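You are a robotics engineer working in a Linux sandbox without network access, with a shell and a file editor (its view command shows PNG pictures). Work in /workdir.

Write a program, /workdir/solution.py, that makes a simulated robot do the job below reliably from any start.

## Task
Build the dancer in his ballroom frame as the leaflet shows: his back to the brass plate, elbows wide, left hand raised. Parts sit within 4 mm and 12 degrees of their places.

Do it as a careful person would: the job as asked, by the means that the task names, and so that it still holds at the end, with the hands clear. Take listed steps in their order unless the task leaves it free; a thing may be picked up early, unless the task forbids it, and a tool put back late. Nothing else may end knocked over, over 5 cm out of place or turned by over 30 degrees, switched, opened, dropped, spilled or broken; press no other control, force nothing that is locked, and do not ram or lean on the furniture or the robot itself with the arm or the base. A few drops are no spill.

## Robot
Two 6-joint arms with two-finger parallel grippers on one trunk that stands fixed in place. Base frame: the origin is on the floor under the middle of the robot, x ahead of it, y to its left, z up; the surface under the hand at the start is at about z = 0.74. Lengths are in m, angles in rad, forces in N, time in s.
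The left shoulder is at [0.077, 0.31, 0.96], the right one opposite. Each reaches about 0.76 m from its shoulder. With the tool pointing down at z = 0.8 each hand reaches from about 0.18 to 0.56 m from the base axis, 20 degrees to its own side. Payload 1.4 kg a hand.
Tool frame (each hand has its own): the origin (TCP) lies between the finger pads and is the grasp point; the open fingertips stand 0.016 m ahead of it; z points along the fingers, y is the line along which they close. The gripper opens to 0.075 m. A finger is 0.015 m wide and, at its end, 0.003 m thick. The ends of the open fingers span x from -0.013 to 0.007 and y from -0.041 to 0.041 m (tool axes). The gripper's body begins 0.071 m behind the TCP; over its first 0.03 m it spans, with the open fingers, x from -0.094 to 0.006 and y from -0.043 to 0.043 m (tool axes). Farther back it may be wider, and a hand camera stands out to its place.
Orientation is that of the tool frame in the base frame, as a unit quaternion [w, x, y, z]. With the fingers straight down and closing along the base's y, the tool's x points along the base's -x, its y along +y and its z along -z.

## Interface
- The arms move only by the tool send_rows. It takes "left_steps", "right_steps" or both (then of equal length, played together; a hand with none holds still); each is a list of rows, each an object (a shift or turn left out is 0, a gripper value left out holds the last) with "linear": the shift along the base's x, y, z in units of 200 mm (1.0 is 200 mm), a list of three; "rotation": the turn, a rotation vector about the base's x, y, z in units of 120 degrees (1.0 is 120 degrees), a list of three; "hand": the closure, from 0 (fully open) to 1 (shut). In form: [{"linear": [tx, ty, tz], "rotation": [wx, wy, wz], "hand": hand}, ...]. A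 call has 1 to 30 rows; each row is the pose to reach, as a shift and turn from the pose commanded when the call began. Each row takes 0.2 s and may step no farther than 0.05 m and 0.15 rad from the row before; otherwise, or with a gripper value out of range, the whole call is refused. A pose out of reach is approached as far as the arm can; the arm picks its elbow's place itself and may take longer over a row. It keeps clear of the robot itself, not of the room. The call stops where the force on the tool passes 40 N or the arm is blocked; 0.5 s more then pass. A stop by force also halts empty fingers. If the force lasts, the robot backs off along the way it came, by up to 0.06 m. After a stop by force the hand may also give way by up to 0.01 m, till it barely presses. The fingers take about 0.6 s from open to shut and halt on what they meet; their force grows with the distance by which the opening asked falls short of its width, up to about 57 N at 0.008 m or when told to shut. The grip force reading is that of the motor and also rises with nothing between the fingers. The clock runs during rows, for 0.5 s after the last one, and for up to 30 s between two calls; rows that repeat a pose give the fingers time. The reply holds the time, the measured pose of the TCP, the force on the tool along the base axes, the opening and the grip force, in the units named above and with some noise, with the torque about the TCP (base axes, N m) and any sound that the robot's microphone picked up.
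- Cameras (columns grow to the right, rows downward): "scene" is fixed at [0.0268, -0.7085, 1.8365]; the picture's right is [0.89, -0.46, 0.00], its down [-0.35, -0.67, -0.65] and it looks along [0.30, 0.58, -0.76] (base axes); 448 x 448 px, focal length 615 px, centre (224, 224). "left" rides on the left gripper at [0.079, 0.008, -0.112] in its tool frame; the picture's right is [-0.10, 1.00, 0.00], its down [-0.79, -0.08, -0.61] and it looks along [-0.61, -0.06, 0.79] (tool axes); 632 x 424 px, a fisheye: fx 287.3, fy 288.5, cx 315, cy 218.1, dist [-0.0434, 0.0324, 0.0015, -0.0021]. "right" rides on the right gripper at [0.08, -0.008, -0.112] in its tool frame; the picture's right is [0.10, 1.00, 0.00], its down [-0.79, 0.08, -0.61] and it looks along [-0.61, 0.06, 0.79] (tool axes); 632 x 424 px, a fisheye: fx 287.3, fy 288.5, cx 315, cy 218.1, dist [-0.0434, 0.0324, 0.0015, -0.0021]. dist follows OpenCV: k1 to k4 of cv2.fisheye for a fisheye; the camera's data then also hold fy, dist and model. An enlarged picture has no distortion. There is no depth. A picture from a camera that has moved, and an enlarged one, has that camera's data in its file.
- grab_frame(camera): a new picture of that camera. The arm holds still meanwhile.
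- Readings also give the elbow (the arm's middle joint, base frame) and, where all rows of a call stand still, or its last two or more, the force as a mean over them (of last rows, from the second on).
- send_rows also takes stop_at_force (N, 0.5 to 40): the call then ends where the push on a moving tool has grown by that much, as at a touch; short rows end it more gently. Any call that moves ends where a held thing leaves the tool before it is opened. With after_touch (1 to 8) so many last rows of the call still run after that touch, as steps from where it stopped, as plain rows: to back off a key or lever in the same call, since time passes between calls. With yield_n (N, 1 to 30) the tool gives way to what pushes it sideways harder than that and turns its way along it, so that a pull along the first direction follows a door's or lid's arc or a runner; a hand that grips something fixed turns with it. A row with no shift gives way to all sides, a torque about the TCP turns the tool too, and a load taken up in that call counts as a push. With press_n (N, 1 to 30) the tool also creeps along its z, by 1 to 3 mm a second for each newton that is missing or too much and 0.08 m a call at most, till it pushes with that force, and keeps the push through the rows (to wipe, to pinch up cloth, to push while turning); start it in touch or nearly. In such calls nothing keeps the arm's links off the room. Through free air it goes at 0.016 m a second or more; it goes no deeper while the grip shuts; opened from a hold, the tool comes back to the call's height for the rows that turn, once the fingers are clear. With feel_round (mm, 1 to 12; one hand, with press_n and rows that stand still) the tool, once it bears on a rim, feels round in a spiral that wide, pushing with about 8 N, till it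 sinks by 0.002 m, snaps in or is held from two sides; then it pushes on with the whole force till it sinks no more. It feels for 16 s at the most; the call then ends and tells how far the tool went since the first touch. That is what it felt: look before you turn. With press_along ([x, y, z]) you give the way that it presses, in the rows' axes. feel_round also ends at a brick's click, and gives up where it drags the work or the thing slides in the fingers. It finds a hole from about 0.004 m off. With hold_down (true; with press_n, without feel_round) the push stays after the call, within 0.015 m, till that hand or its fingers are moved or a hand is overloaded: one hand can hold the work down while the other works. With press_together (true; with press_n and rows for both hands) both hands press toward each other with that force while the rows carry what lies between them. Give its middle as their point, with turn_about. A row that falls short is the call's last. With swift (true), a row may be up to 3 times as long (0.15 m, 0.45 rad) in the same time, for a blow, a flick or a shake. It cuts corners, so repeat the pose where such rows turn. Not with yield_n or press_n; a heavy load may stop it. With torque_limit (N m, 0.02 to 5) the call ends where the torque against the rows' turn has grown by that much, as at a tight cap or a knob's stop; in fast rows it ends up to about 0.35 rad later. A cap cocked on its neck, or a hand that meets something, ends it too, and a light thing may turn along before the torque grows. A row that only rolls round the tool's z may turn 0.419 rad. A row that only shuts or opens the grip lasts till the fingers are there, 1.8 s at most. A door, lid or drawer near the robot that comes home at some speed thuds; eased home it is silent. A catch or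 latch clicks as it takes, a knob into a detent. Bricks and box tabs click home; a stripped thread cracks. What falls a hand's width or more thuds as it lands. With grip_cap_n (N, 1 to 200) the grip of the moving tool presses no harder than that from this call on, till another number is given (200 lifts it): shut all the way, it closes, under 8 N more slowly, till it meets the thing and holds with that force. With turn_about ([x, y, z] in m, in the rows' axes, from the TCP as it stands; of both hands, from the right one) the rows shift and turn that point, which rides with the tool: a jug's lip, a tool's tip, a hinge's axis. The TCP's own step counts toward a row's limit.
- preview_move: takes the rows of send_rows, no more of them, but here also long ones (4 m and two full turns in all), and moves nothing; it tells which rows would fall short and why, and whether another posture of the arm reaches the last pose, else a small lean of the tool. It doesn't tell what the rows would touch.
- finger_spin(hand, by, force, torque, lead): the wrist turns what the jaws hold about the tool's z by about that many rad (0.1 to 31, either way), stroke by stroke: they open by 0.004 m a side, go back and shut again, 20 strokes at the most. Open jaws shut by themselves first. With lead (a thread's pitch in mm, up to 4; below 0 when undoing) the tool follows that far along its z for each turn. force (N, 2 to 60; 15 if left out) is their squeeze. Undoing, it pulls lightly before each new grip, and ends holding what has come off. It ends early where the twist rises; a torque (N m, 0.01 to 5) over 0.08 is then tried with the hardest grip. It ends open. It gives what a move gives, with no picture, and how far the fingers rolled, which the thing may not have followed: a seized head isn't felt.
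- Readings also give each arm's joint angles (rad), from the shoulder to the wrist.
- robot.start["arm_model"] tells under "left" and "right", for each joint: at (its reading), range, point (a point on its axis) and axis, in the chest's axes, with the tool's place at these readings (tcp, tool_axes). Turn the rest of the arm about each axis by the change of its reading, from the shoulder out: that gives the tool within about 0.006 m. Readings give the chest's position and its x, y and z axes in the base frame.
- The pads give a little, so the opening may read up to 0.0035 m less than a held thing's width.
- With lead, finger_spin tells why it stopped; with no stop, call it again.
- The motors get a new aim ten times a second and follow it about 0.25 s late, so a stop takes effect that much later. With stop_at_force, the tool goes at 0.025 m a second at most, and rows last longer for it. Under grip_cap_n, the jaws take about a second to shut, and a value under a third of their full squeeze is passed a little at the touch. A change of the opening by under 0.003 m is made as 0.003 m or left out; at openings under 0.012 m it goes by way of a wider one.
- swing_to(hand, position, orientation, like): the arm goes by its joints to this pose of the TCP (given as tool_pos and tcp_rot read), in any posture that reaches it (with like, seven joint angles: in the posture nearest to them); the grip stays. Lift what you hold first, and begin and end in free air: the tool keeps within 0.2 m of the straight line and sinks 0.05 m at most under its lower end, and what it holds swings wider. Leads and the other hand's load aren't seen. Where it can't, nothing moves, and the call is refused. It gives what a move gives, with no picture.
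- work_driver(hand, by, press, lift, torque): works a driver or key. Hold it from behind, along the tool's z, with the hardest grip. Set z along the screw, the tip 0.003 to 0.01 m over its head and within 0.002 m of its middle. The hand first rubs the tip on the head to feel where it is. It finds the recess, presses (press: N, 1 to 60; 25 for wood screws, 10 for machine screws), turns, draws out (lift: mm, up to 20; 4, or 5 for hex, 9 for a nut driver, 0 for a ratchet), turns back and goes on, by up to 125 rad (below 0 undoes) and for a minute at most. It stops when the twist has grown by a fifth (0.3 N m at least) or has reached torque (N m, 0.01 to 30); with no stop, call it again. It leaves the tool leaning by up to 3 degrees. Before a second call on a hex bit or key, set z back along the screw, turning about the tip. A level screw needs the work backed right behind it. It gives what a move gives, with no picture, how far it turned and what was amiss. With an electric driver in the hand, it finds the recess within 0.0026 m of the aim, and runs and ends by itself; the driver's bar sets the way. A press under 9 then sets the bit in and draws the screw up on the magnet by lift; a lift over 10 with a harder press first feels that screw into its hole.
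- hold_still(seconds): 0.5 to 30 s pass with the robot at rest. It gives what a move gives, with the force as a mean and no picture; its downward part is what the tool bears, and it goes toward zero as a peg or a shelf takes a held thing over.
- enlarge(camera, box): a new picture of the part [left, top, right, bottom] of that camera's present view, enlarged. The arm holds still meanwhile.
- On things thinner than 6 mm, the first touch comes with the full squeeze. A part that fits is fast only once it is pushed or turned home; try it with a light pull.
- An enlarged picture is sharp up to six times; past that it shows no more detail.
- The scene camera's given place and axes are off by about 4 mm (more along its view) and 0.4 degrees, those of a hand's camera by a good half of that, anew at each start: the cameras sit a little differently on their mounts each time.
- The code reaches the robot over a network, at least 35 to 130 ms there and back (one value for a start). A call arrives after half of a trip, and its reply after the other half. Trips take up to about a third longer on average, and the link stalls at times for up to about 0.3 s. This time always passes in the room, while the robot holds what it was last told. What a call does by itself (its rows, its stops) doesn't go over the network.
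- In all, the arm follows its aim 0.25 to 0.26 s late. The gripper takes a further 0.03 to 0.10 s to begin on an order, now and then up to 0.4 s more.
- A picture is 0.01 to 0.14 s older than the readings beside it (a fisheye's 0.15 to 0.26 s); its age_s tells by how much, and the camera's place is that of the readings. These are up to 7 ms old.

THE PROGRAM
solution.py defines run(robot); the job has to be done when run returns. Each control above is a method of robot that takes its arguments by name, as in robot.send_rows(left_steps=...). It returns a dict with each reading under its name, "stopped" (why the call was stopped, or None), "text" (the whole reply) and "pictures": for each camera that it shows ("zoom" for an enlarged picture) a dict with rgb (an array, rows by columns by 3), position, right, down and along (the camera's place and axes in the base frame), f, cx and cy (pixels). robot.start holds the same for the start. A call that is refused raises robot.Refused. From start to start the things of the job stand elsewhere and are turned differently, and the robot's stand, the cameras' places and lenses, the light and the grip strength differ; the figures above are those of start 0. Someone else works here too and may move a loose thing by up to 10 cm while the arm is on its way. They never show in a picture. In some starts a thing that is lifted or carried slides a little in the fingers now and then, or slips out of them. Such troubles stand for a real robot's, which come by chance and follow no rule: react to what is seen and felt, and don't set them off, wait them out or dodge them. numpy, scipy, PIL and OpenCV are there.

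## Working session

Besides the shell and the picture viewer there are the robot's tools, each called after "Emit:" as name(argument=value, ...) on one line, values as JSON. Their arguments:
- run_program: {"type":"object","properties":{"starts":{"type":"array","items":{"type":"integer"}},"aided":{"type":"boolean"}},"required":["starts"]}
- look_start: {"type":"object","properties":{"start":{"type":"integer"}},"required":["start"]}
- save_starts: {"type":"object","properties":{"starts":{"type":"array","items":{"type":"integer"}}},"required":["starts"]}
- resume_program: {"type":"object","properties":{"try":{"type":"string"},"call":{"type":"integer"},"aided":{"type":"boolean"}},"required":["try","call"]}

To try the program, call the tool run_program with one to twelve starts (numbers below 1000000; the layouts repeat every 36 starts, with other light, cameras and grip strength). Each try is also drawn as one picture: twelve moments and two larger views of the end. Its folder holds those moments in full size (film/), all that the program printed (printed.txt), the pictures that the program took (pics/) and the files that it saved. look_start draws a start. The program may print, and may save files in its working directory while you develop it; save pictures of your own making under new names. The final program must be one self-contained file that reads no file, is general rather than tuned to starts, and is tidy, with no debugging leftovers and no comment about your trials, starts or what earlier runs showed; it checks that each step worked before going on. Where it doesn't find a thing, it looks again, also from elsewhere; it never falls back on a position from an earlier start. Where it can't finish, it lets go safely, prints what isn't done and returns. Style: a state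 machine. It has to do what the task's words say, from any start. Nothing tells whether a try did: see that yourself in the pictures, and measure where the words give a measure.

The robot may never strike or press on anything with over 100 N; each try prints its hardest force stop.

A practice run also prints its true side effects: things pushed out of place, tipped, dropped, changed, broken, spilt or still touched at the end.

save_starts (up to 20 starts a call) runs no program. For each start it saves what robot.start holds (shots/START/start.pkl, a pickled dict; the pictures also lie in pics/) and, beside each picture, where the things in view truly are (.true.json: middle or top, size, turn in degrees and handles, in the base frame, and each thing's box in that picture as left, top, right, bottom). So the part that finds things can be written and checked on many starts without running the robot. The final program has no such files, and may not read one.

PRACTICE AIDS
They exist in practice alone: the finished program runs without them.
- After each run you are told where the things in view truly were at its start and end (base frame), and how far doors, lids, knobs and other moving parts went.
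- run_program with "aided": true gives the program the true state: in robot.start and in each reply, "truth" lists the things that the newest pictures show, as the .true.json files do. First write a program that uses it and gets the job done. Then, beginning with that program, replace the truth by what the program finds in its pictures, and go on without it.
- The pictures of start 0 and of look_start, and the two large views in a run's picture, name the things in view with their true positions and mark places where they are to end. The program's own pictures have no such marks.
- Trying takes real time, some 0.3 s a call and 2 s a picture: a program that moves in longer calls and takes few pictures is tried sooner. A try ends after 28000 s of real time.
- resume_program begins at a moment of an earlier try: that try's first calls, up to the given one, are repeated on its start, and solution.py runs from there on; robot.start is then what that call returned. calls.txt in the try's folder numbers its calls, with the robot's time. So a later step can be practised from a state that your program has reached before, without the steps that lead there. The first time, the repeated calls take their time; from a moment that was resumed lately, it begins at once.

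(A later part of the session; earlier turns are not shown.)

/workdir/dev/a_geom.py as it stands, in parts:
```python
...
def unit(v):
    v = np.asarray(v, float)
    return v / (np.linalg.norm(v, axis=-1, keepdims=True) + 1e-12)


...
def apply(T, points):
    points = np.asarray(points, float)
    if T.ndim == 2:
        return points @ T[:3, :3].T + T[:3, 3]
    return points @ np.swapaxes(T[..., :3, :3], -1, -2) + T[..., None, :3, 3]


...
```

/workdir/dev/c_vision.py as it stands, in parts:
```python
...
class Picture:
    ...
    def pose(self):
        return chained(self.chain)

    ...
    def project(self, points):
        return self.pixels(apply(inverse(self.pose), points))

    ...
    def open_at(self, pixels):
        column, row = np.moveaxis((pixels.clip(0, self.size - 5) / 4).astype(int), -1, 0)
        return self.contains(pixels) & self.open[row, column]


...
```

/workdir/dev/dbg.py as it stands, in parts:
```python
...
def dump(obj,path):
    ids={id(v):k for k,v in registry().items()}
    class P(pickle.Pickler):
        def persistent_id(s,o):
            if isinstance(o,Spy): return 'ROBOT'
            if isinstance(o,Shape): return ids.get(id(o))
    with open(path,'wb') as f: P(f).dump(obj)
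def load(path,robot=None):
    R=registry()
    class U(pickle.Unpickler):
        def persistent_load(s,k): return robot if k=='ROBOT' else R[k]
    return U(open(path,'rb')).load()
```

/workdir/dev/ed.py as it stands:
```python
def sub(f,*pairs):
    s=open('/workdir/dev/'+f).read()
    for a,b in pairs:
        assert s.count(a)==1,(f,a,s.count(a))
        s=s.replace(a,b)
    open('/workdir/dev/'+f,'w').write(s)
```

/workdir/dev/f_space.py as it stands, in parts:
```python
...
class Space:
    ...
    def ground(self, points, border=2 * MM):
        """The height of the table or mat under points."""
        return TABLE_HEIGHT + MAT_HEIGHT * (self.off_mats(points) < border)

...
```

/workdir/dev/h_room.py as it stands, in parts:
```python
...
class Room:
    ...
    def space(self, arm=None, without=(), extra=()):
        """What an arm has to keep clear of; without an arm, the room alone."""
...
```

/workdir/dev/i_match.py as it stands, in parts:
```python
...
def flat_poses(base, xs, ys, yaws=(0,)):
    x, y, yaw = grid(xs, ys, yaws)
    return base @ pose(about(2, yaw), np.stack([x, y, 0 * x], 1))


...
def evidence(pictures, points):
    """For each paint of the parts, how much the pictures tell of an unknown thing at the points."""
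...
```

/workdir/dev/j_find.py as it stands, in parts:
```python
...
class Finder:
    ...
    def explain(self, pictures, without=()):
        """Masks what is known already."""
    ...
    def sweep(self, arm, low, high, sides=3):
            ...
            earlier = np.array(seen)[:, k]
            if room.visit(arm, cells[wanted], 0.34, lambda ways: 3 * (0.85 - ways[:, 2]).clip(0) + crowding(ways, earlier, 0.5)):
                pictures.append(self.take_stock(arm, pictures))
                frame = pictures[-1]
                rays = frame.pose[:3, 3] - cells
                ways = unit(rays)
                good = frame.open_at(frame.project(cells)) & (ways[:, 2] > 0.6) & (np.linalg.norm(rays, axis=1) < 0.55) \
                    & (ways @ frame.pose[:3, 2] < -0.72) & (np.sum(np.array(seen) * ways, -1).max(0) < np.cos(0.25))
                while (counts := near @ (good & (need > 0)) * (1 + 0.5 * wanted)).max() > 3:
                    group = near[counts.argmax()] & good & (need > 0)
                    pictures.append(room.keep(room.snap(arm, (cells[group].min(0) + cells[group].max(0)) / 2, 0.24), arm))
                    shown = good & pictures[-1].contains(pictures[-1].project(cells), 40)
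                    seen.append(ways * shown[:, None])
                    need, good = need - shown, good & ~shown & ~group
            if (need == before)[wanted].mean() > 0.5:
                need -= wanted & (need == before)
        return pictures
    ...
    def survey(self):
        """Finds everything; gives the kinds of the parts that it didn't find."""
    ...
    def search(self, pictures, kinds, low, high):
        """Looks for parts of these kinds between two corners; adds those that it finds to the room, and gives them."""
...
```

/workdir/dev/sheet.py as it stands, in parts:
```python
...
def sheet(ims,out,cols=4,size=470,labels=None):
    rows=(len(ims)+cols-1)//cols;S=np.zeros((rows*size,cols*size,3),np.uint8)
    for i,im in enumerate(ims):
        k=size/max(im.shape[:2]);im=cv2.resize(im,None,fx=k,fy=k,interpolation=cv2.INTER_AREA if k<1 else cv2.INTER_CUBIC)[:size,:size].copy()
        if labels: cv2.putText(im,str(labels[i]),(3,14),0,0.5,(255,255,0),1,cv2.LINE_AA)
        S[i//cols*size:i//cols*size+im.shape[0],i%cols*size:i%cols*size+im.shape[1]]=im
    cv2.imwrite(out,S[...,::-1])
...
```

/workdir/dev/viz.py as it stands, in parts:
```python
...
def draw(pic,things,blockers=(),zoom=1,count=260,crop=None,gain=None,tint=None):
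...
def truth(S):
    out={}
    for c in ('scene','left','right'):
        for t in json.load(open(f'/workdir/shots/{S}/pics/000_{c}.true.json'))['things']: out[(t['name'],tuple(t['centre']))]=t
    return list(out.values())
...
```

```bash
cd /workdir; cut -c1-170 runs/013_start1/log.txt
```

```text
   find plinth 0.6604880947217117 4.697893261909485
   track plinth 0 0.6555342889927533
   find leaflet 0.2879777346805421
[3 t=5 real=8 cpu=2 mem=183] left corr [-1.36  5.32 -0.47 -7.92 -4.02  0.75] local [-0.15  0.48 -0.   -0.29 -1.69 -1.09]
   track plinth 0 0.6562875271790737
   find leaflet 0.898582199096517
[5 t=8 real=13 cpu=3 mem=190] left corr [-0.2  -0.28  0.57 -0.65  1.38  1.06] local [-0.32  0.29  0.33 -0.64 -0.95  0.56]
   track plinth 0 0.6459261182734031
   track leaflet 0 0.8851699868786915
[7 t=12 real=18 cpu=3 mem=190] left corr [  2.11  -1.45  -0.73  -2.07  -1.65 -10.62] local [ 0.2   0.01  0.04 -0.38 -1.16 -4.03]
   track plinth 0 0.6987670383278917
   track leaflet 0 0.8698264666676575
[9 t=14 real=22 cpu=3 mem=190] left corr [-0.86  0.87 -0.1   2.45 -1.89  2.84] local [-0.23  0.12 -0.36  1.47 -2.09 -0.07]
   track plinth 0 0.7402483747565987
   track leaflet 0 None
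[11 t=17 real=26 cpu=3 mem=190] left corr [-0.06  0.66  0.71  2.16  0.74 -1.26] local [-0.1   0.27  0.06  1.3  -0.83  0.38]
   track plinth 0 None
   track leaflet 0 None
[13 t=19 real=31 cpu=4 mem=190] left corr [-0.8  -0.09  0.22  1.29 -4.18 -1.57] local [-0.13  0.24 -0.03  0.74 -0.72  1.14]
   track plinth 0 0.6131626700335109
   track leaflet 0 None
[15 t=22 real=35 cpu=4 mem=190] left corr [-0.21  0.99 -0.35 -0.3  -1.7  -8.59] local [-0.35  0.54  0.02  0.17 -2.53 -3.48]
   track plinth 0 0.6860129903592599
   track leaflet 0 0.7905742880800395
[17 t=25 real=39 cpu=4 mem=190] left corr [-1.18  0.27 -0.42 -2.04  0.61  4.01] local [-1.26 -0.26 -0.23 -0.52  0.    1.12]
   track plinth 0 0.6810665207798771
   track leaflet 0 0.8379038423408975
[19 t=28 real=45 cpu=4 mem=190] left corr [ 0.32  3.16  0.41  2.38  4.04 -2.81] local [-0.65  0.18 -0.54  1.24  1.43 -1.89]
   track plinth 0 0.673211955469727
   track leaflet 0 None
[21 t=31 real=49 cpu=5 mem=190] left corr [ 0.86 -0.45  1.02  1.34 -2.95  4.07] local [-0.32  0.5  -0.53 -0.38 -3.58  0.74]
   track plinth 0 0.7676005328605822
   track leaflet 0 None
[23 t=34 real=53 cpu=5 mem=190] left corr [ 0.32  0.37  1.06  0.04 -0.72 -3.86] local [-0.45  0.44 -0.03 -0.89 -2.79 -0.51]
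   track plinth 0 0.687454376358553
   track leaflet 0 0.9005894409561426
[25 t=37 real=58 cpu=5 mem=190] left corr [ 1.06 -0.56 -0.27 -0.39 -0.73 -4.08] local [-0.58 -0.33 -0.39 -1.13 -2.91 -1.56]
   track plinth 0 0.8663310317256723
   track leaflet 0 0.9152011326748933
[27 t=40 real=62 cpu=5 mem=190] left corr [ 0.94 -0.26  0.46  3.31  0.78  0.53] local [-0.89 -0.51 -0.08  1.6  -1.92  1.41]
   track plinth 0 0.8330918992229648
   track leaflet 0 None
[29 t=43 real=67 cpu=6 mem=190] left corr [ 1.16  0.58  0.39  0.6  -2.62 -4.67] local [-0.23  0.16  0.16  1.07 -2.53 -1.09]
   track plinth 0 0.5742596014773916
   track leaflet 0 0.9729386614765091
[31 t=46 real=71 cpu=6 mem=190] left corr [ 0.55  0.47 -0.15 -0.93  1.13  3.08] local [ 0.06  0.12 -0.09 -0.75 -0.17  3.12]
   track plinth 0 0.43216120758052917
   track plinth 0.01 0.5696558344662155
   track leaflet 0 0.8792818243738558
[34 t=53 real=79 cpu=6 mem=190] right corr [ -1.57   0.74  -0.28 -18.15   6.77  -2.1 ] local [-1.11  0.13 -0.21 -2.19  0.11 -3.47]
   track plinth 0 0.7766373566857373
   track leaflet 0 0.8210019176812363
[36 t=56 real=83 cpu=7 mem=190] right corr [ -6.65   5.93   5.16  19.69   6.94 -14.17] local [-1.35 -0.03  0.74  7.59  2.64 -4.74]
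   track plinth 0 0.9064843408114605
   track leaflet 0 0.9075696101978826
[38 t=59 real=86 cpu=7 mem=190] right corr [ 0.13  2.54  0.73  3.89 -2.15 -0.33] local [-0.5   0.16  0.76  5.42  0.85 -3.61]
   track plinth 0 None
   track leaflet 0 0.8473060951321655
[40 t=61 real=90 cpu=7 mem=190] right corr [  0.49   1.78   0.36   6.16   1.13 -12.08] local [ 1.06 -0.08  0.53  2.56 -0.13 -9.8 ]
   track plinth 0 0.6783019044630886
   track leaflet 0 None
[42 t=64 real=93 cpu=7 mem=190] right corr [-2.97 -1.74 -0.99 -0.28 -6.28 -1.32] local [-0.92 -0.29  0.02  2.5  -2.23 -7.42]
   track plinth 0 None
   track leaflet 0 0.8149761282528851
[44 t=66 real=97 cpu=7 mem=190] right corr [ 1.1   1.72 -0.64  0.91  6.12 -5.47] local [  0.38   0.51  -0.35   2.66   3.06 -10.42]
   track plinth 0 0.9376916506128675
   track leaflet 0 0.8627467544025598
[46 t=69 real=101 cpu=7 mem=190] right corr [-0.89 -0.19 -0.77  2.49 -4.04 -0.45] local [ 0.12  0.13 -0.74  1.95 -0.89 -7.6 ]
   track plinth 0 None
   track leaflet 0 0.8241974383939594
[48 t=72 real=104 cpu=8 mem=190] right corr [ 0.08 -0.24 -0.12  6.34 -0.69 -0.1 ] local [ 0.6  -0.21 -0.65  5.48  0.97 -5.13]
   track plinth 0 0.5492702126800898
   track leaflet 0 None
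[50 t=74 real=109 cpu=8 mem=190] right corr [-1.59 -0.91  1.34 -1.46  0.78 -0.1 ] local [-0.34 -0.14  0.48  1.26  1.88 -3.94]
   track plinth 0 0.790283666316045
   track leaflet 0 0.8966793920766823
[52 t=78 real=113 cpu=8 mem=190] right corr [-2.57  0.15 -1.57  0.03  1.12 -4.49] local [-1.29 -0.34 -0.3   1.31  0.95 -4.59]
   track plinth 0 0.7120326422575163
   track leaflet 0 0.7068420308826526
[54 t=80 real=116 cpu=8 mem=190] right corr [-0.23 -0.12  0.29  4.41  3.07 -0.29] local [-0.49 -0.22 -0.23  3.08  2.75 -4.62]
   track plinth 0 None
   track leaflet 0 0.9853545742491986
[56 t=84 real=122 cpu=8 mem=190] right corr [-1.3   1.17 -1.02  4.33 -3.22 -4.4 ] local [-0.68 -0.51 -0.72  2.18 -0.21 -5.39]
   track plinth 0 None
   track leaflet 0 0.9309971924750485
[58 t=87 real=126 cpu=9 mem=190] right corr [-1.62  0.45  0.12  4.05 -1.31  1.33] local [-1.01 -0.28 -0.18  3.7  -0.75 -0.9 ]
   track plinth 0 0.6714352364372655
   track leaflet 0 0.9276860307163098
[60 t=90 real=130 cpu=9 mem=190] right corr [ 0.14  2.48 -0.23 -4.33  0.3  -4.03] local [-0.05  0.65 -0.29  0.15 -0.12 -3.98]
   track plinth 0 0.6511881141990035
   track leaflet 0 0.9834741869697137
[62 t=92 real=134 cpu=9 mem=190] right corr [ 0.09 -0.9   0.4   4.37 -0.1  -3.63] local [ 0.43 -0.33  0.27  2.23 -0.31 -7.18]
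[62 t=92 real=134 cpu=9 mem=190] [15, 15]
[  1.51 -15.71  13.97  -7.31   1.98 -24.19  39.13  16.56  96.93  56.85  -0.44  -0.67   1.86  -2.39  -0.03  -3.72   0.06   0.11   0.07  -0.05  -0.25  -0.23   1.63   3.57
  -0.29  -3.08   1.28 -12.63   0.01] [ 4.59  0.05 -0.04]
[  2.96  -4.1   -1.4   44.66 -13.04 -14.54  33.07 -11.01  85.25  39.59   1.59   1.86  -0.54  -3.     3.29  -4.9   -2.74   0.43  -0.33   0.27   2.23  -0.31  -7.18  14.49
   1.81  -9.05  -1.51 -14.66   0.02] [ 4.49  0.01 -0.  ]
```

```bash
cd /workdir/dev; python - <<'E'
from ed import sub
sub('j_find.py',("(counts := near @ (good & (need > 0)) * (1 + 0.5 * wanted))","(counts := (near & good & (need > 0)).sum(1) * (1 + 0.5 * wanted))"))
E
```

```text
(no output)
```

Emit:
run_program(starts=[0,1,3,6,11,17])

```text
start 0: the program ran to its end; ended at 121 s after 111 calls; force stops 0; side effects: none; picture: runs/014_start0/film.png
truly, at the start (base frame, m): figure plinth middle [0.384, 0.175, 0.822], turned -106.0 degrees; toy shoe middle [0.278, 0.451, 0.753], turned -116.0 degrees; toy shoe middle [0.339, 0.007, 0.755], turned -5.0 degrees; pelvis block middle [0.54, 0.38, 0.785], turned -90.0 degrees; chest block middle [0.54, -0.025, 0.795], turned -90.0 degrees; waist ring middle [0.368, 0.556, 0.751], turned 71.0 degrees; waist ring middle [0.277, -0.161, 0.751], turned -46.0 degrees; left scapula middle [0.44, 0.348, 0.754], turned -11.0 degrees; right scapula middle [0.457, -0.018, 0.775], turned -90.0 degrees; upper arm middle [0.388, 0.392, 0.757], turned 90.0 degrees; upper arm middle [0.388, -0.027, 0.757], turned -90.0 degrees; raised forearm middle [0.459, 0.464, 0.777], turned -169.0 degrees; level forearm middle [0.352, -0.214, 0.749], turned -6.0 degrees; raised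 hand middle [0.459, 0.541, 0.766], turned 88.0 degrees; level hand middle [0.422, -0.187, 0.758], turned 45.0 degrees; neck ring middle [0.377, 0.463, 0.753], turned -58.0 degrees
truly, at the end (base frame, m): figure plinth middle [0.384, 0.175, 0.822], turned -106.0 degrees; toy shoe middle [0.278, 0.451, 0.753], turned -116.0 degrees; toy shoe middle [0.339, 0.007, 0.755], turned -5.0 degrees; pelvis block middle [0.54, 0.38, 0.785], turned -90.0 degrees; chest block middle [0.54, -0.025, 0.795], turned -90.0 degrees; waist ring middle [0.368, 0.556, 0.751], turned 71.0 degrees; waist ring middle [0.277, -0.161, 0.751], turned -46.0 degrees; left scapula middle [0.44, 0.348, 0.754], turned -11.0 degrees; right scapula middle [0.457, -0.018, 0.775], turned -90.0 degrees; upper arm middle [0.388, 0.392, 0.757], turned 90.0 degrees; upper arm middle [0.388, -0.027, 0.757], turned -90.0 degrees; raised forearm middle [0.459, 0.464, 0.777], turned -169.0 degrees; level forearm middle [0.352, -0.214, 0.749], turned -6.0 degrees; raised hand middle [0.459, 0.541, 0.766], turned 88.0 degrees; level hand middle [0.422, -0.187, 0.758], turned 45.0 degrees; neck ring middle [0.377, 0.463, 0.753], turned -58.0 degrees

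start 1: the program ran to its end; ended at 118 s after 117 calls; force stops 0; side effects: none; picture: runs/014_start1/film.png
truly, at the start (base frame, m): figure plinth middle [0.325, 0.101, 0.822], turned -121.0 degrees; toy shoe middle [0.221, 0.32, 0.755], turned -90.0 degrees; toy shoe middle [0.208, -0.049, 0.755], turned -91.0 degrees; pelvis block middle [0.422, 0.29, 0.785], turned 79.0 degrees; chest block middle [0.528, -0.086, 0.764], turned -107.0 degrees; waist ring middle [0.214, 0.399, 0.753], turned 127.0 degrees; waist ring middle [0.205, -0.118, 0.753], turned -91.0 degrees; left scapula middle [0.296, 0.364, 0.754], turned -44.0 degrees; right scapula middle [0.343, -0.064, 0.775], turned -91.0 degrees; upper arm middle [0.328, 0.264, 0.749], turned 176.0 degrees; upper arm middle [0.274, -0.072, 0.757], turned -91.0 degrees; raised forearm middle [0.32, 0.532, 0.769], turned 171.0 degrees; level forearm middle [0.241, -0.269, 0.749], turned 104.0 degrees; raised hand middle [0.422, 0.363, 0.766], turned -17.0 degrees; level hand middle [0.369, -0.231, 0.758], turned 74.0 degrees; neck ring middle [0.287, 0.488, 0.753], turned -32.0 degrees
truly, at the end (base frame, m): figure plinth middle [0.325, 0.101, 0.822], turned -121.0 degrees; toy shoe middle [0.221, 0.32, 0.755], turned -90.0 degrees; toy shoe middle [0.208, -0.049, 0.755], turned -91.0 degrees; pelvis block middle [0.422, 0.29, 0.785], turned 79.0 degrees; chest block middle [0.528, -0.086, 0.764], turned -107.0 degrees; waist ring middle [0.214, 0.399, 0.753], turned 127.0 degrees; waist ring middle [0.205, -0.118, 0.753], turned -91.0 degrees; left scapula middle [0.296, 0.364, 0.754], turned -44.0 degrees; right scapula middle [0.343, -0.064, 0.775], turned -91.0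 degrees; upper arm middle [0.328, 0.264, 0.749], turned 176.0 degrees; upper arm middle [0.274, -0.072, 0.757], turned -91.0 degrees; raised forearm middle [0.32, 0.532, 0.769], turned 171.0 degrees; level forearm middle [0.241, -0.269, 0.749], turned 104.0 degrees; raised hand middle [0.422, 0.363, 0.766], turned -17.0 degrees; level hand middle [0.369, -0.231, 0.758], turned 74.0 degrees; neck ring middle [0.287, 0.488, 0.753], turned -32.0 degrees

start 3: the program ran to its end; ended at 112 s after 120 calls; force stops 0; side effects: none; picture: runs/014_start3/film.png
truly, at the start (base frame, m): figure plinth middle [0.338, 0.177, 0.822], turned -12.0 degrees; toy shoe middle [0.204, 0.344, 0.755], turned 73.0 degrees; toy shoe middle [0.197, 0.005, 0.755], turned -115.0 degrees; pelvis block middle [0.492, 0.381, 0.782], turned -143.0 degrees; chest block middle [0.44, -0.01, 0.795], turned -88.0 degrees; waist ring middle [0.222, 0.439, 0.753], turned -90.0 degrees; waist ring middle [0.223, -0.069, 0.753], turned -88.0 degrees; left scapula middle [0.23, 0.246, 0.746], turned 163.0 degrees; right scapula middle [0.357, -0.006, 0.775], turned -88.0 degrees; upper arm middle [0.29, 0.391, 0.757], turned 90.0 degrees; upper arm middle [0.288, -0.019, 0.757], turned -88.0 degrees; raised forearm middle [0.351, 0.534, 0.777], turned 176.0 degrees; level forearm middle [0.326, -0.208, 0.749], turned -136.0 degrees; raised hand middle [0.383, 0.582, 0.758], turned 29.0 degrees; level hand middle [0.177, -0.121, 0.747], turned -97.0 degrees; neck ring middle [0.21, 0.586, 0.745], turned -58.0 degrees
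truly, at the end (base frame, m): figure plinth middle [0.338, 0.177, 0.822], turned -12.0 degrees; toy shoe middle [0.204, 0.344, 0.755], turned 73.0 degrees; toy shoe middle [0.197, 0.005, 0.755], turned -115.0 degrees; pelvis block middle [0.492, 0.381, 0.782], turned -143.0 degrees; chest block middle [0.44, -0.01, 0.795], turned -88.0 degrees; waist ring middle [0.222, 0.439, 0.753], turned -90.0 degrees; waist ring middle [0.223, -0.069, 0.753], turned -88.0 degrees; left scapula middle [0.23, 0.246, 0.746], turned 163.0 degrees; right scapula middle [0.357, -0.006, 0.775], turned -88.0 degrees; upper arm middle [0.29, 0.391, 0.757], turned 90.0 degrees; upper arm middle [0.288, -0.019, 0.757], turned -88.0 degrees; raised forearm middle [0.351, 0.534, 0.777], turned 176.0 degrees; level forearm middle [0.326, -0.208, 0.749], turned -136.0 degrees; raised hand middle [0.383, 0.582, 0.758], turned 29.0 degrees; level hand middle [0.177, -0.121, 0.747], turned -97.0 degrees; neck ring middle [0.21, 0.586, 0.745], turned -58.0 degrees

start 6: the program ran to its end; ended at 105 s after 111 calls; force stops 0; side effects: none; picture: runs/014_start6/film.png
truly, at the start (base frame, m): figure plinth middle [0.276, 0.115, 0.822], turned -20.0 degrees; toy shoe middle [0.221, 0.32, 0.755], turned -90.0 degrees; toy shoe middle [0.226, -0.029, 0.755], turned 71.0 degrees; pelvis block middle [0.467, 0.408, 0.785], turned 114.0 degrees; chest block middle [0.422, -0.055, 0.795], turned -67.0 degrees; waist ring middle [0.278, 0.492, 0.753], turned -8.0 degrees; waist ring middle [0.432, -0.266, 0.745], turned -179.0 degrees; left scapula middle [0.357, 0.328, 0.775], turned -90.0 degrees; right scapula middle [0.357, -0.068, 0.775], turned -90.0 degrees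; upper arm middle [0.274, 0.248, 0.749], turned -52.0 degrees; upper arm middle [0.301, -0.08, 0.757], turned -111.0 degrees; raised forearm middle [0.216, 0.544, 0.769], turned 7.0 degrees; level forearm middle [0.313, -0.268, 0.749], turned -166.0 degrees; raised hand middle [0.289, 0.375, 0.766], turned 106.0 degrees; level hand middle [0.231, -0.188, 0.762], turned -70.0 degrees; neck ring middle [0.367, 0.394, 0.753], turned -48.0 degrees
truly, at the end (base frame, m): figure plinth middle [0.276, 0.115, 0.822], turned -20.0 degrees; toy shoe middle [0.221, 0.32, 0.755], turned -90.0 degrees; toy shoe middle [0.226, -0.029, 0.755], turned 71.0 degrees; pelvis block middle [0.467, 0.408, 0.785], turned 114.0 degrees; chest block middle [0.422, -0.055, 0.795], turned -67.0 degrees; waist ring middle [0.278, 0.492, 0.753], turned -8.0 degrees; waist ring middle [0.432, -0.266, 0.745], turned -179.0 degrees; left scapula middle [0.357, 0.328, 0.775], turned -90.0 degrees; right scapula middle [0.357, -0.068, 0.775], turned -90.0 degrees; upper arm middle [0.274, 0.248, 0.749], turned -52.0 degrees; upper arm middle [0.301, -0.08, 0.757], turned -111.0 degrees; raised forearm middle [0.216, 0.544, 0.769], turned 7.0 degrees; level forearm middle [0.313, -0.268, 0.749], turned -166.0 degrees; raised hand middle [0.289, 0.375, 0.766], turned 106.0 degrees; level hand middle [0.231, -0.188, 0.762], turned -70.0 degrees; neck ring middle [0.367, 0.394, 0.753], turned -48.0 degrees

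start 11: the program ran to its end; ended at 113 s after 116 calls; force stops 0; side effects: none; picture: runs/014_start11/film.png
truly, at the start (base frame, m): figure plinth middle [0.477, 0.169, 0.822], turned -156.0 degrees; toy shoe middle [0.371, 0.37, 0.755], turned -90.0 degrees; toy shoe middle [0.387, -0.023, 0.755], turned 159.0 degrees; pelvis block middle [0.638, 0.416, 0.782], turned -54.0 degrees; chest block middle [0.599, -0.035, 0.795], turned 38.0 degrees; waist ring middle [0.351, 0.487, 0.753], turned 77.0 degrees; waist ring middle [0.417, -0.11, 0.753], turned 175.0 degrees; left scapula middle [0.467, 0.281, 0.746], turned -171.0 degrees; right scapula middle [0.509, 0.064, 0.746], turned -14.0 degrees; upper arm middle [0.438, 0.393, 0.757], turned 90.0 degrees; upper arm middle [0.438, -0.027, 0.757], turned -90.0 degrees; raised forearm middle [0.483, 0.555, 0.769], turned -57.0 degrees; level forearm middle [0.524, -0.169, 0.757], turned -157.0 degrees; raised hand middle [0.53, 0.501, 0.766], turned 132.0 degrees; level hand middle [0.327, -0.198, 0.751], turned -7.0 degrees; neck ring middle [0.534, 0.457, 0.753], turned -122.0 degrees
truly, at the end (base frame, m): figure plinth middle [0.477, 0.169, 0.822], turned -156.0 degrees; toy shoe middle [0.387, -0.023, 0.755], turned 159.0 degrees; pelvis block middle [0.638, 0.416, 0.782], turned -54.0 degrees; chest block middle [0.599, -0.035, 0.795], turned 38.0 degrees; waist ring middle [0.351, 0.487, 0.753], turned 77.0 degrees; waist ring middle [0.417, -0.11, 0.753], turned 175.0 degrees; left scapula middle [0.467, 0.281, 0.746], turned -171.0 degrees; right scapula middle [0.509, 0.064, 0.746], turned -14.0 degrees; upper arm middle [0.438, 0.393, 0.757], turned 90.0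 degrees; upper arm middle [0.438, -0.027, 0.757], turned -90.0 degrees; raised forearm middle [0.483, 0.555, 0.769], turned -57.0 degrees; level forearm middle [0.524, -0.169, 0.757], turned -157.0 degrees; raised hand middle [0.53, 0.501, 0.766], turned 132.0 degrees; level hand middle [0.327, -0.198, 0.751], turned -7.0 degrees; neck ring middle [0.534, 0.457, 0.753], turned -122.0 degrees; toy head middle [0.487, -0.079, 0.769], turned 67.0 degrees

start 17: the program ran to its end; ended at 113 s after 120 calls; force stops 0; side effects: none; picture: runs/014_start17/film.png
truly, at the start (base frame, m): figure plinth middle [0.351, 0.141, 0.822], turned 50.0 degrees; toy shoe middle [0.244, 0.323, 0.747], turned 89.0 degrees; toy shoe middle [0.211, 0.033, 0.753], turned 16.0 degrees; pelvis block middle [0.425, 0.314, 0.78], turned -5.0 degrees; chest block middle [0.555, -0.008, 0.757], turned 95.0 degrees; waist ring middle [0.266, 0.522, 0.753], turned 83.0 degrees; waist ring middle [0.363, -0.182, 0.753], turned -69.0 degrees; left scapula middle [0.341, 0.316, 0.745], turned -109.0 degrees; right scapula middle [0.357, -0.018, 0.775], turned -90.0 degrees; upper arm middle [0.288, 0.392, 0.757], turned 90.0 degrees; upper arm middle [0.288, -0.027, 0.757], turned -90.0 degrees; raised forearm middle [0.176, 0.601, 0.749], turned 20.0 degrees; level forearm middle [0.345, -0.102, 0.757], turned 1.0 degrees; raised hand middle [0.255, 0.582, 0.758], turned -70.0 degrees; level hand middle [0.186, -0.217, 0.751], turned -167.0 degrees; neck ring middle [0.349, 0.532, 0.753], turned -19.0 degrees
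truly, at the end (base frame, m): figure plinth middle [0.441, 0.178, 0.822], turned 53.0 degrees; toy shoe middle [0.244, 0.323, 0.747], turned 89.0 degrees; toy shoe middle [0.211, 0.033, 0.753], turned 16.0 degrees; pelvis block middle [0.425, 0.314, 0.78], turned -5.0 degrees; chest block middle [0.555, -0.008, 0.757], turned 95.0 degrees; waist ring middle [0.266, 0.522, 0.753], turned 83.0 degrees; waist ring middle [0.363, -0.182, 0.753], turned -69.0 degrees; left scapula middle [0.341, 0.316, 0.745], turned -109.0 degrees; right scapula middle [0.357, -0.018, 0.775], turned -90.0 degrees; upper arm middle [0.288, 0.392, 0.757], turned 90.0 degrees; upper arm middle [0.288, -0.027, 0.757], turned -90.0 degrees; raised forearm middle [0.176, 0.601, 0.749], turned 20.0 degrees; level forearm middle [0.345, -0.102, 0.757], turned 1.0 degrees; raised hand middle [0.255, 0.582, 0.758], turned -70.0 degrees; level hand middle [0.186, -0.217, 0.751], turned -167.0 degrees; neck ring middle [0.349, 0.532, 0.753], turned -19.0 degrees
```

```bash
cd /workdir/dev; grep -h -A1 "find\|0.01 " ../runs/014_start17/log.txt | cut -c1-100 | head -30; cat > t1.py <<'E'
import os
os.environ['OMP_NUM_THREADS']=os.environ['OPENBLAS_NUM_THREADS']='1'
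from sv import *
from j_find import *
LEFT=['shoe','waist ring','pelvis','left scapula','upper arm','raised forearm','raised hand','neck ring','shin','thigh']
RIGHT=['shoe','waist ring','chest','right scapula','upper arm','level forearm','level hand','head','shin','thigh']
for S in map(int,sys.argv[1:]):
    F=dbg.load(f'/workdir/runs/014_start{S}/survey.pkl');R=F.room;R.unknown=[];t=time.time()
    print(S,[len(s) for s in F.store],'plinth',R.plinth.pose[:3,3]*1000,'leaflet',R.leaflet.T[:3,3]*1000,round(time.time()-t))
    for pics,kinds,lo,hi in ((F.store[0],LEFT,(-.2,0),(.28,.52)),(F.store[1],RIGHT,(-.2,-.52),(.28,0))):
        F.search(pics,kinds,lo,hi)
    tp=[({'toy shoe':'shoe','pelvis block':'pelvis','chest block':'chest'}.get(t['name'],t['name']),np.array(t['centre'])) for t in truth(S)];ims=[];lab=[];o=[]
    for p in R.parts:
        m=p.match;d=min([np.linalg.norm(c-p.middle) for k,c in tp if k==p.kind]+[-.001 if p.kind in('shin','thigh','head') else 9])
        o.append(f'{p.kind[:14]} {m.score:.0f} s{m.share:.2f} h{m.hover*1000:.0f} d{d*1000:.0f} t{np.degrees(np.arccos(p.pose[2,2].clip(-1,1))):.0f}')
        ims.append(draw(m.pictures[0],[(p.shape,p.chain)],crop=apply(p.pose,p.shape.hull),count=120));lab.append(p.kind)
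        del p.match
    print(' | '.join(o))
    print(len(R.parts),round(time.time()-t));sheet(ims,f'/workdir/pics/f{S}.png',7,270,lab);del F.store;dbg.dump(F,f'/workdir/runs/014_start{S}/room.pkl')
E
(python t1.py 0 1 3 > /tmp/a.txt 2>&1 &  python t1.py 6 11 17 > /tmp/b.txt 2>&1; wait); cat /tmp/a.txt /tmp/b.txt
```

```text
   find plinth 0.5188885436829345 1.5325835645198822
   track plinth 0 0.5105077814058223
   find leaflet 0.2495227085846868
[3 t=5 real=9 cpu=2 mem=190] left corr [-1.81  5.08 -2.58 -2.89 -3.56 10.76] local [-0.17  0.43 -0.1
--
   find leaflet 0.2979835404608489
[9 t=9 real=18 cpu=3 mem=194] left corr [ 1.23  3.16  0.55  4.04  6.24 -2.75] local [ 0.15  0.45 -0.
--
   find leaflet 0.6768629499390981
[15 t=12 real=29 cpu=3 mem=204] left corr [ 0.69 -0.87  0.42 -0.41 -1.36  6.41] local [ 0.24 -0.15  
--
[36 t=26 real=66 cpu=5 mem=204] left corr [ 2.05  1.47 -0.18  0.22  6.7  -3.65] local [ 0.01  0.46 -
   track plinth 0 0.6030241693018816
--
   track plinth 0.01 0.23161964112466316
   find plinth 0.7239192984834512 2.5527475476264954
   track plinth 0 0.7240569575647217
--
   track plinth 0.01 0.15228275814856232
   find plinth 0.5886724437020014 2.141670435667038
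   track plinth 0 0.6902139803487612
--
[50 t=42 real=96 cpu=7 mem=250] left corr [ 0.48 -1.5  -0.38  1.85 -0.3   2.22] local [-0.17 -0.76  
   track plinth 0 0.6694537867373539
--
   track plinth 0.01 0.4404907750509496
   find plinth 0.4713552554961292 4.25520333647728
   track plinth 0 0.4473131289279868
   track plinth 0.01 0.4472387022661069
   track leaflet 0 0.778789335670544
0 [40, 40] plinth [384.03 171.55 741.11] leaflet [ 198.8  -277.41    1.36] 0
upper arm 192 s0.77 h4 d5 t1 | waist ring 150 s0.85 h4 d5 t165 | pelvis 145 s0.70 h2 d4 t0 | left scapula 118 s0.72 h0 d3 t45 | shoe 109 s0.82 h0 d3 t15 | thigh 104 s0.77 h2 d-1 t0 | shin 100 s0.83 h1 d-1 t0 | neck ring 66 s0.84 h1 d3 t1 | raised forearm 61 s0.67 h2 d4 t1 | raised hand 52 s0.74 h3 d4 t0 | chest 268 s0.77 h1 d5 t0 | upper arm 225 s0.87 h2 d5 t1 | level forearm 215 s0.86 h2 d5 t1 | waist ring 166 s0.91 h2 d5 t17 | right scapula 160 s0.87 h-3 d4 t0 | shoe 138 s0.93 h1 d5 t0 | level hand 136 s0.83 h0 d4 t39 | thigh 113 s0.84 h1 d-1 t0 | shin 105 s0.90 h-0 d-1 t1 | head 97 s0.64 h-1 d-1 t1
20 36
1 [43, 42] plinth [327.75  99.17 740.95] leaflet [ 232.26 -268.98    1.44] 0
upper arm 223 s0.85 h3 d4 t0 | pelvis 174 s0.82 h1 d3 t0 | waist ring 164 s0.92 h2 d5 t179 | left scapula 122 s0.77 h-0 d2 t44 | thigh 118 s0.88 h2 d-1 t0 | shin 115 s0.91 h1 d-1 t0 | shoe 112 s0.85 h1 d3 t0 | neck ring 80 s0.96 h-0 d2 t0 | raised forearm 73 s0.74 h0 d3 t1 | raised hand 51 s0.78 h3 d4 t0 | chest 303 s0.85 h1 d4 t81 | upper arm 202 s0.83 h1 d5 t1 | level forearm 194 s0.78 h2 d4 t0 | waist ring 157 s0.90 h2 d5 t1 | right scapula 119 s0.84 h-3 d4 t0 | level hand 113 s0.76 h0 d3 t38 | head 111 s0.67 h-3 d-1 t1 | shoe 105 s0.81 h0 d3 t0
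18 47
3 [45, 43] plinth [337.92 176.12 741.03] leaflet [ 262.11 -284.85    0.86] 0
upper arm 197 s0.85 h2 d3 t1 | left scapula 156 s0.80 h-1 d2 t45 | waist ring 146 s0.87 h4 d5 t179 | pelvis 136 s0.74 h1 d2 t15 | shoe 110 s0.86 h1 d2 t1 | thigh 99 s0.83 h2 d-1 t0 | raised forearm 65 s0.69 h1 d3 t1 | neck ring 54 s0.84 h-0 d1 t0 | raised hand 50 s0.81 h1 d2 t0 | chest 328 s0.81 h2 d4 t0 | upper arm 230 s0.83 h1 d3 t0 | level forearm 204 s0.83 h2 d3 t0 | right scapula 158 s0.87 h-3 d3 t0 | waist ring 151 s0.91 h2 d4 t1 | thigh 108 s0.83 h2 d-1 t0 | shoe 107 s0.82 h-1 d1 t2 | shin 104 s0.90 h1 d-1 t0 | head 106 s0.62 h-3 d-1 t1 | level hand 81 s0.72 h-2 d1 t90
19 42
6 [42, 39] plinth [281.5  119.96 741.07] leaflet [ 292.82 -244.84    0.9 ] 0
upper arm 233 s0.87 h3 d9 t0 | pelvis 176 s0.83 h0 d8 t0 | waist ring 169 s0.94 h2 d8 t1 | left scapula 153 s0.83 h-3 d8 t0 | shoe 120 s0.88 h1 d8 t0 | thigh 116 s0.90 h2 d-1 t0 | shin 107 s0.89 h1 d-1 t0 | raised forearm 94 s0.87 h1 d8 t1 | neck ring 79 s0.97 h0 d8 t0 | raised hand 63 s0.87 h3 d9 t0 | level forearm 215 s0.85 h3 d6 t1 | chest 212 s0.75 h1 d6 t0 | upper arm 212 s0.83 h2 d7 t0 | waist ring 170 s0.94 h1 d5 t179 | right scapula 155 s0.85 h-3 d6 t0 | head 121 s0.71 h-2 d-1 t1 | level hand 120 s0.78 h0 d7 t25 | shoe 108 s0.85 h1 d6 t0 | shin 93 s0.84 h1 d-1 t0
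19 46
11 [42, 42] plinth [470.29 168.64 740.87] leaflet [ 205.78 -283.62    1.3 ] 0
upper arm 238 s0.87 h3 d6 t1 | pelvis 180 s0.82 h1 d5 t21 | waist ring 166 s0.93 h3 d7 t180 | left scapula 146 s0.86 h-1 d6 t45 | shoe 122 s0.85 h2 d6 t1 | thigh 118 s0.85 h-4 d-1 t0 | shin 111 s0.90 h1 d-1 t0 | raised forearm 102 s0.88 h1 d5 t1 | neck ring 78 s0.97 h0 d5 t0 | raised hand 57 s0.79 h3 d6 t0 | chest 312 s0.79 h1 d9 t0 | upper arm 231 s0.84 h1 d9 t0 | level forearm 220 s0.86 h3 d10 t0 | waist ring 164 s0.92 h1 d10 t179 | level hand 145 s0.85 h0 d10 t15 | right scapula 134 s0.82 h-2 d7 t45 | shoe 125 s0.89 h0 d8 t0 | shin 113 s0.90 h0 d-1 t0 | head 112 s0.66 h-2 d-1 t1 | thigh 110 s0.83 h1 d-1 t0
20 26
17 [45, 43] plinth [455.09 176.48 740.06] leaflet [ 268.54 -248.52    1.4 ] 0
upper arm 226 s0.84 h2 d15 t0 | pelvis 192 s0.84 h0 d15 t20 | left scapula 169 s0.88 h-1 d15 t44 | waist ring 153 s0.86 h4 d16 t0 | raised forearm 114 s0.91 h1 d16 t81 | thigh 110 s0.87 h2 d-1 t0 | shoe 102 s0.88 h-7 d15 t0 | shin 95 s0.86 h-5 d-1 t0 | neck ring 81 s0.96 h0 d15 t0 | raised hand 60 s0.87 h1 d16 t0 | chest 305 s0.86 h-1 d13 t102 | upper arm 220 s0.81 h2 d13 t0 | level forearm 176 s0.77 h2 d12 t1 | waist ring 152 s0.88 h3 d10 t1 | level hand 130 s0.78 h1 d12 t16 | head 110 s0.78 h-4 d-1 t73 | shoe 103 s0.84 h1 d13 t15 | right scapula 94 s0.81 h-3 d13 t1 | thigh 91 s0.74 h-3 d-1 t87
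19 42
```

```bash
cd /workdir/dev; cat > t4.py <<'E'
from sv import *
from j_find import *
ims=[]
for S,k in ((1,1),(3,0),(6,1),(17,1)):
    F=dbg.load(f'/workdir/runs/014_start{S}/survey.pkl');R=F.room;R.unknown=[];pics=F.store[k];F.explain(pics)
    xs=np.arange(-.22,.44,.001);ys=np.arange(-.62,.04,.001)+(.58 if k==0 else 0)
    P=flat_poses(R.table.T,xs[::-1],ys[::-1])[:,:3,3]+.012*EZ;acc=np.zeros((len(P),3));w=np.full(len(P),1e-6)
    for p in pics:
        uv=p.project(P);ok=p.open_at(uv);ww=ok*(1 if p.fisheye is None else .02)*unit(p.pose[:3,3]-P)[:,2]**12
        acc+=cv2.remap(p.rgb,uv.reshape(len(xs),len(ys),2).astype(np.float32),None,cv2.INTER_LINEAR).reshape(-1,3)*ww[:,None];w+=ww
    im=((acc/w[:,None]).reshape(len(xs),len(ys),3)*1.3).clip(0,255).astype(np.uint8)
    for x in (-.17,.23): im[int((xs[-1]-x)*1000),::4]=255
    im[::4,int((ys[-1]-(.47 if k==0 else -.47))*1000)]=255
    ims.append(im)
sheet(ims,'/workdir/pics/t.png',2,660)
E
python t4.py
```

```text
(no output)
```

View /workdir/pics/t.png

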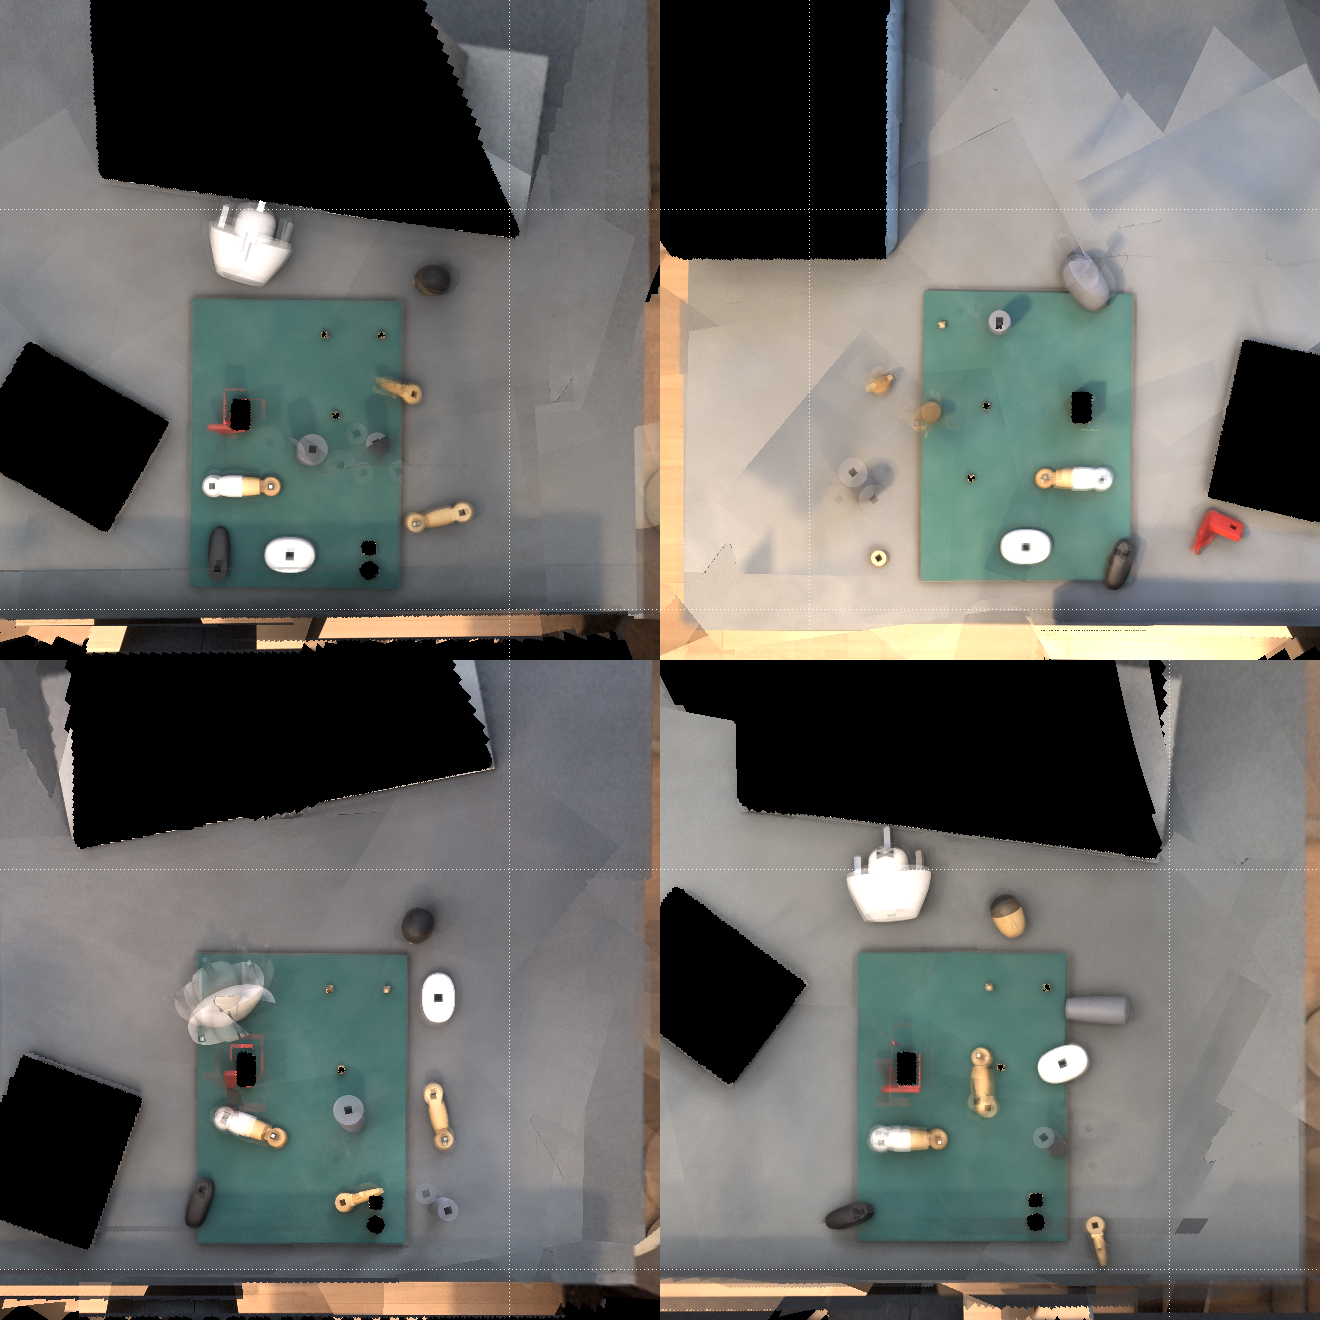

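```bash
cd /workdir/dev; cat > t4.py <<'E'
from sv import *
from j_find import *
ims=[]
for S,k in ((1,1),(3,0),(6,1),(17,1)):
    F=dbg.load(f'/workdir/runs/014_start{S}/survey.pkl');R=F.room;R.unknown=[];pics=F.store[k]
    F2=dbg.load(f'/workdir/runs/014_start{S}/room.pkl');R.parts=F2.room.parts;F.explain(pics)
    xs=np.arange(-.2,.28,.003);ys=np.arange(-.52,0,.003)+(.52 if k==0 else 0)
    P=flat_poses(R.table.T,xs[::-1],ys[::-1])[:,:3,3];P[:,2]=R.space().ground(P)
    for h in (.006,.03,.055):
        ims.append((evidence(pics,P+h*EZ)[:,[0,1,3]].reshape(len(xs),len(ys),3)*255).astype(np.uint8))
sheet(ims,'/workdir/pics/t.png',6,300)
E
python t4.py
```

```text
(no output)
```

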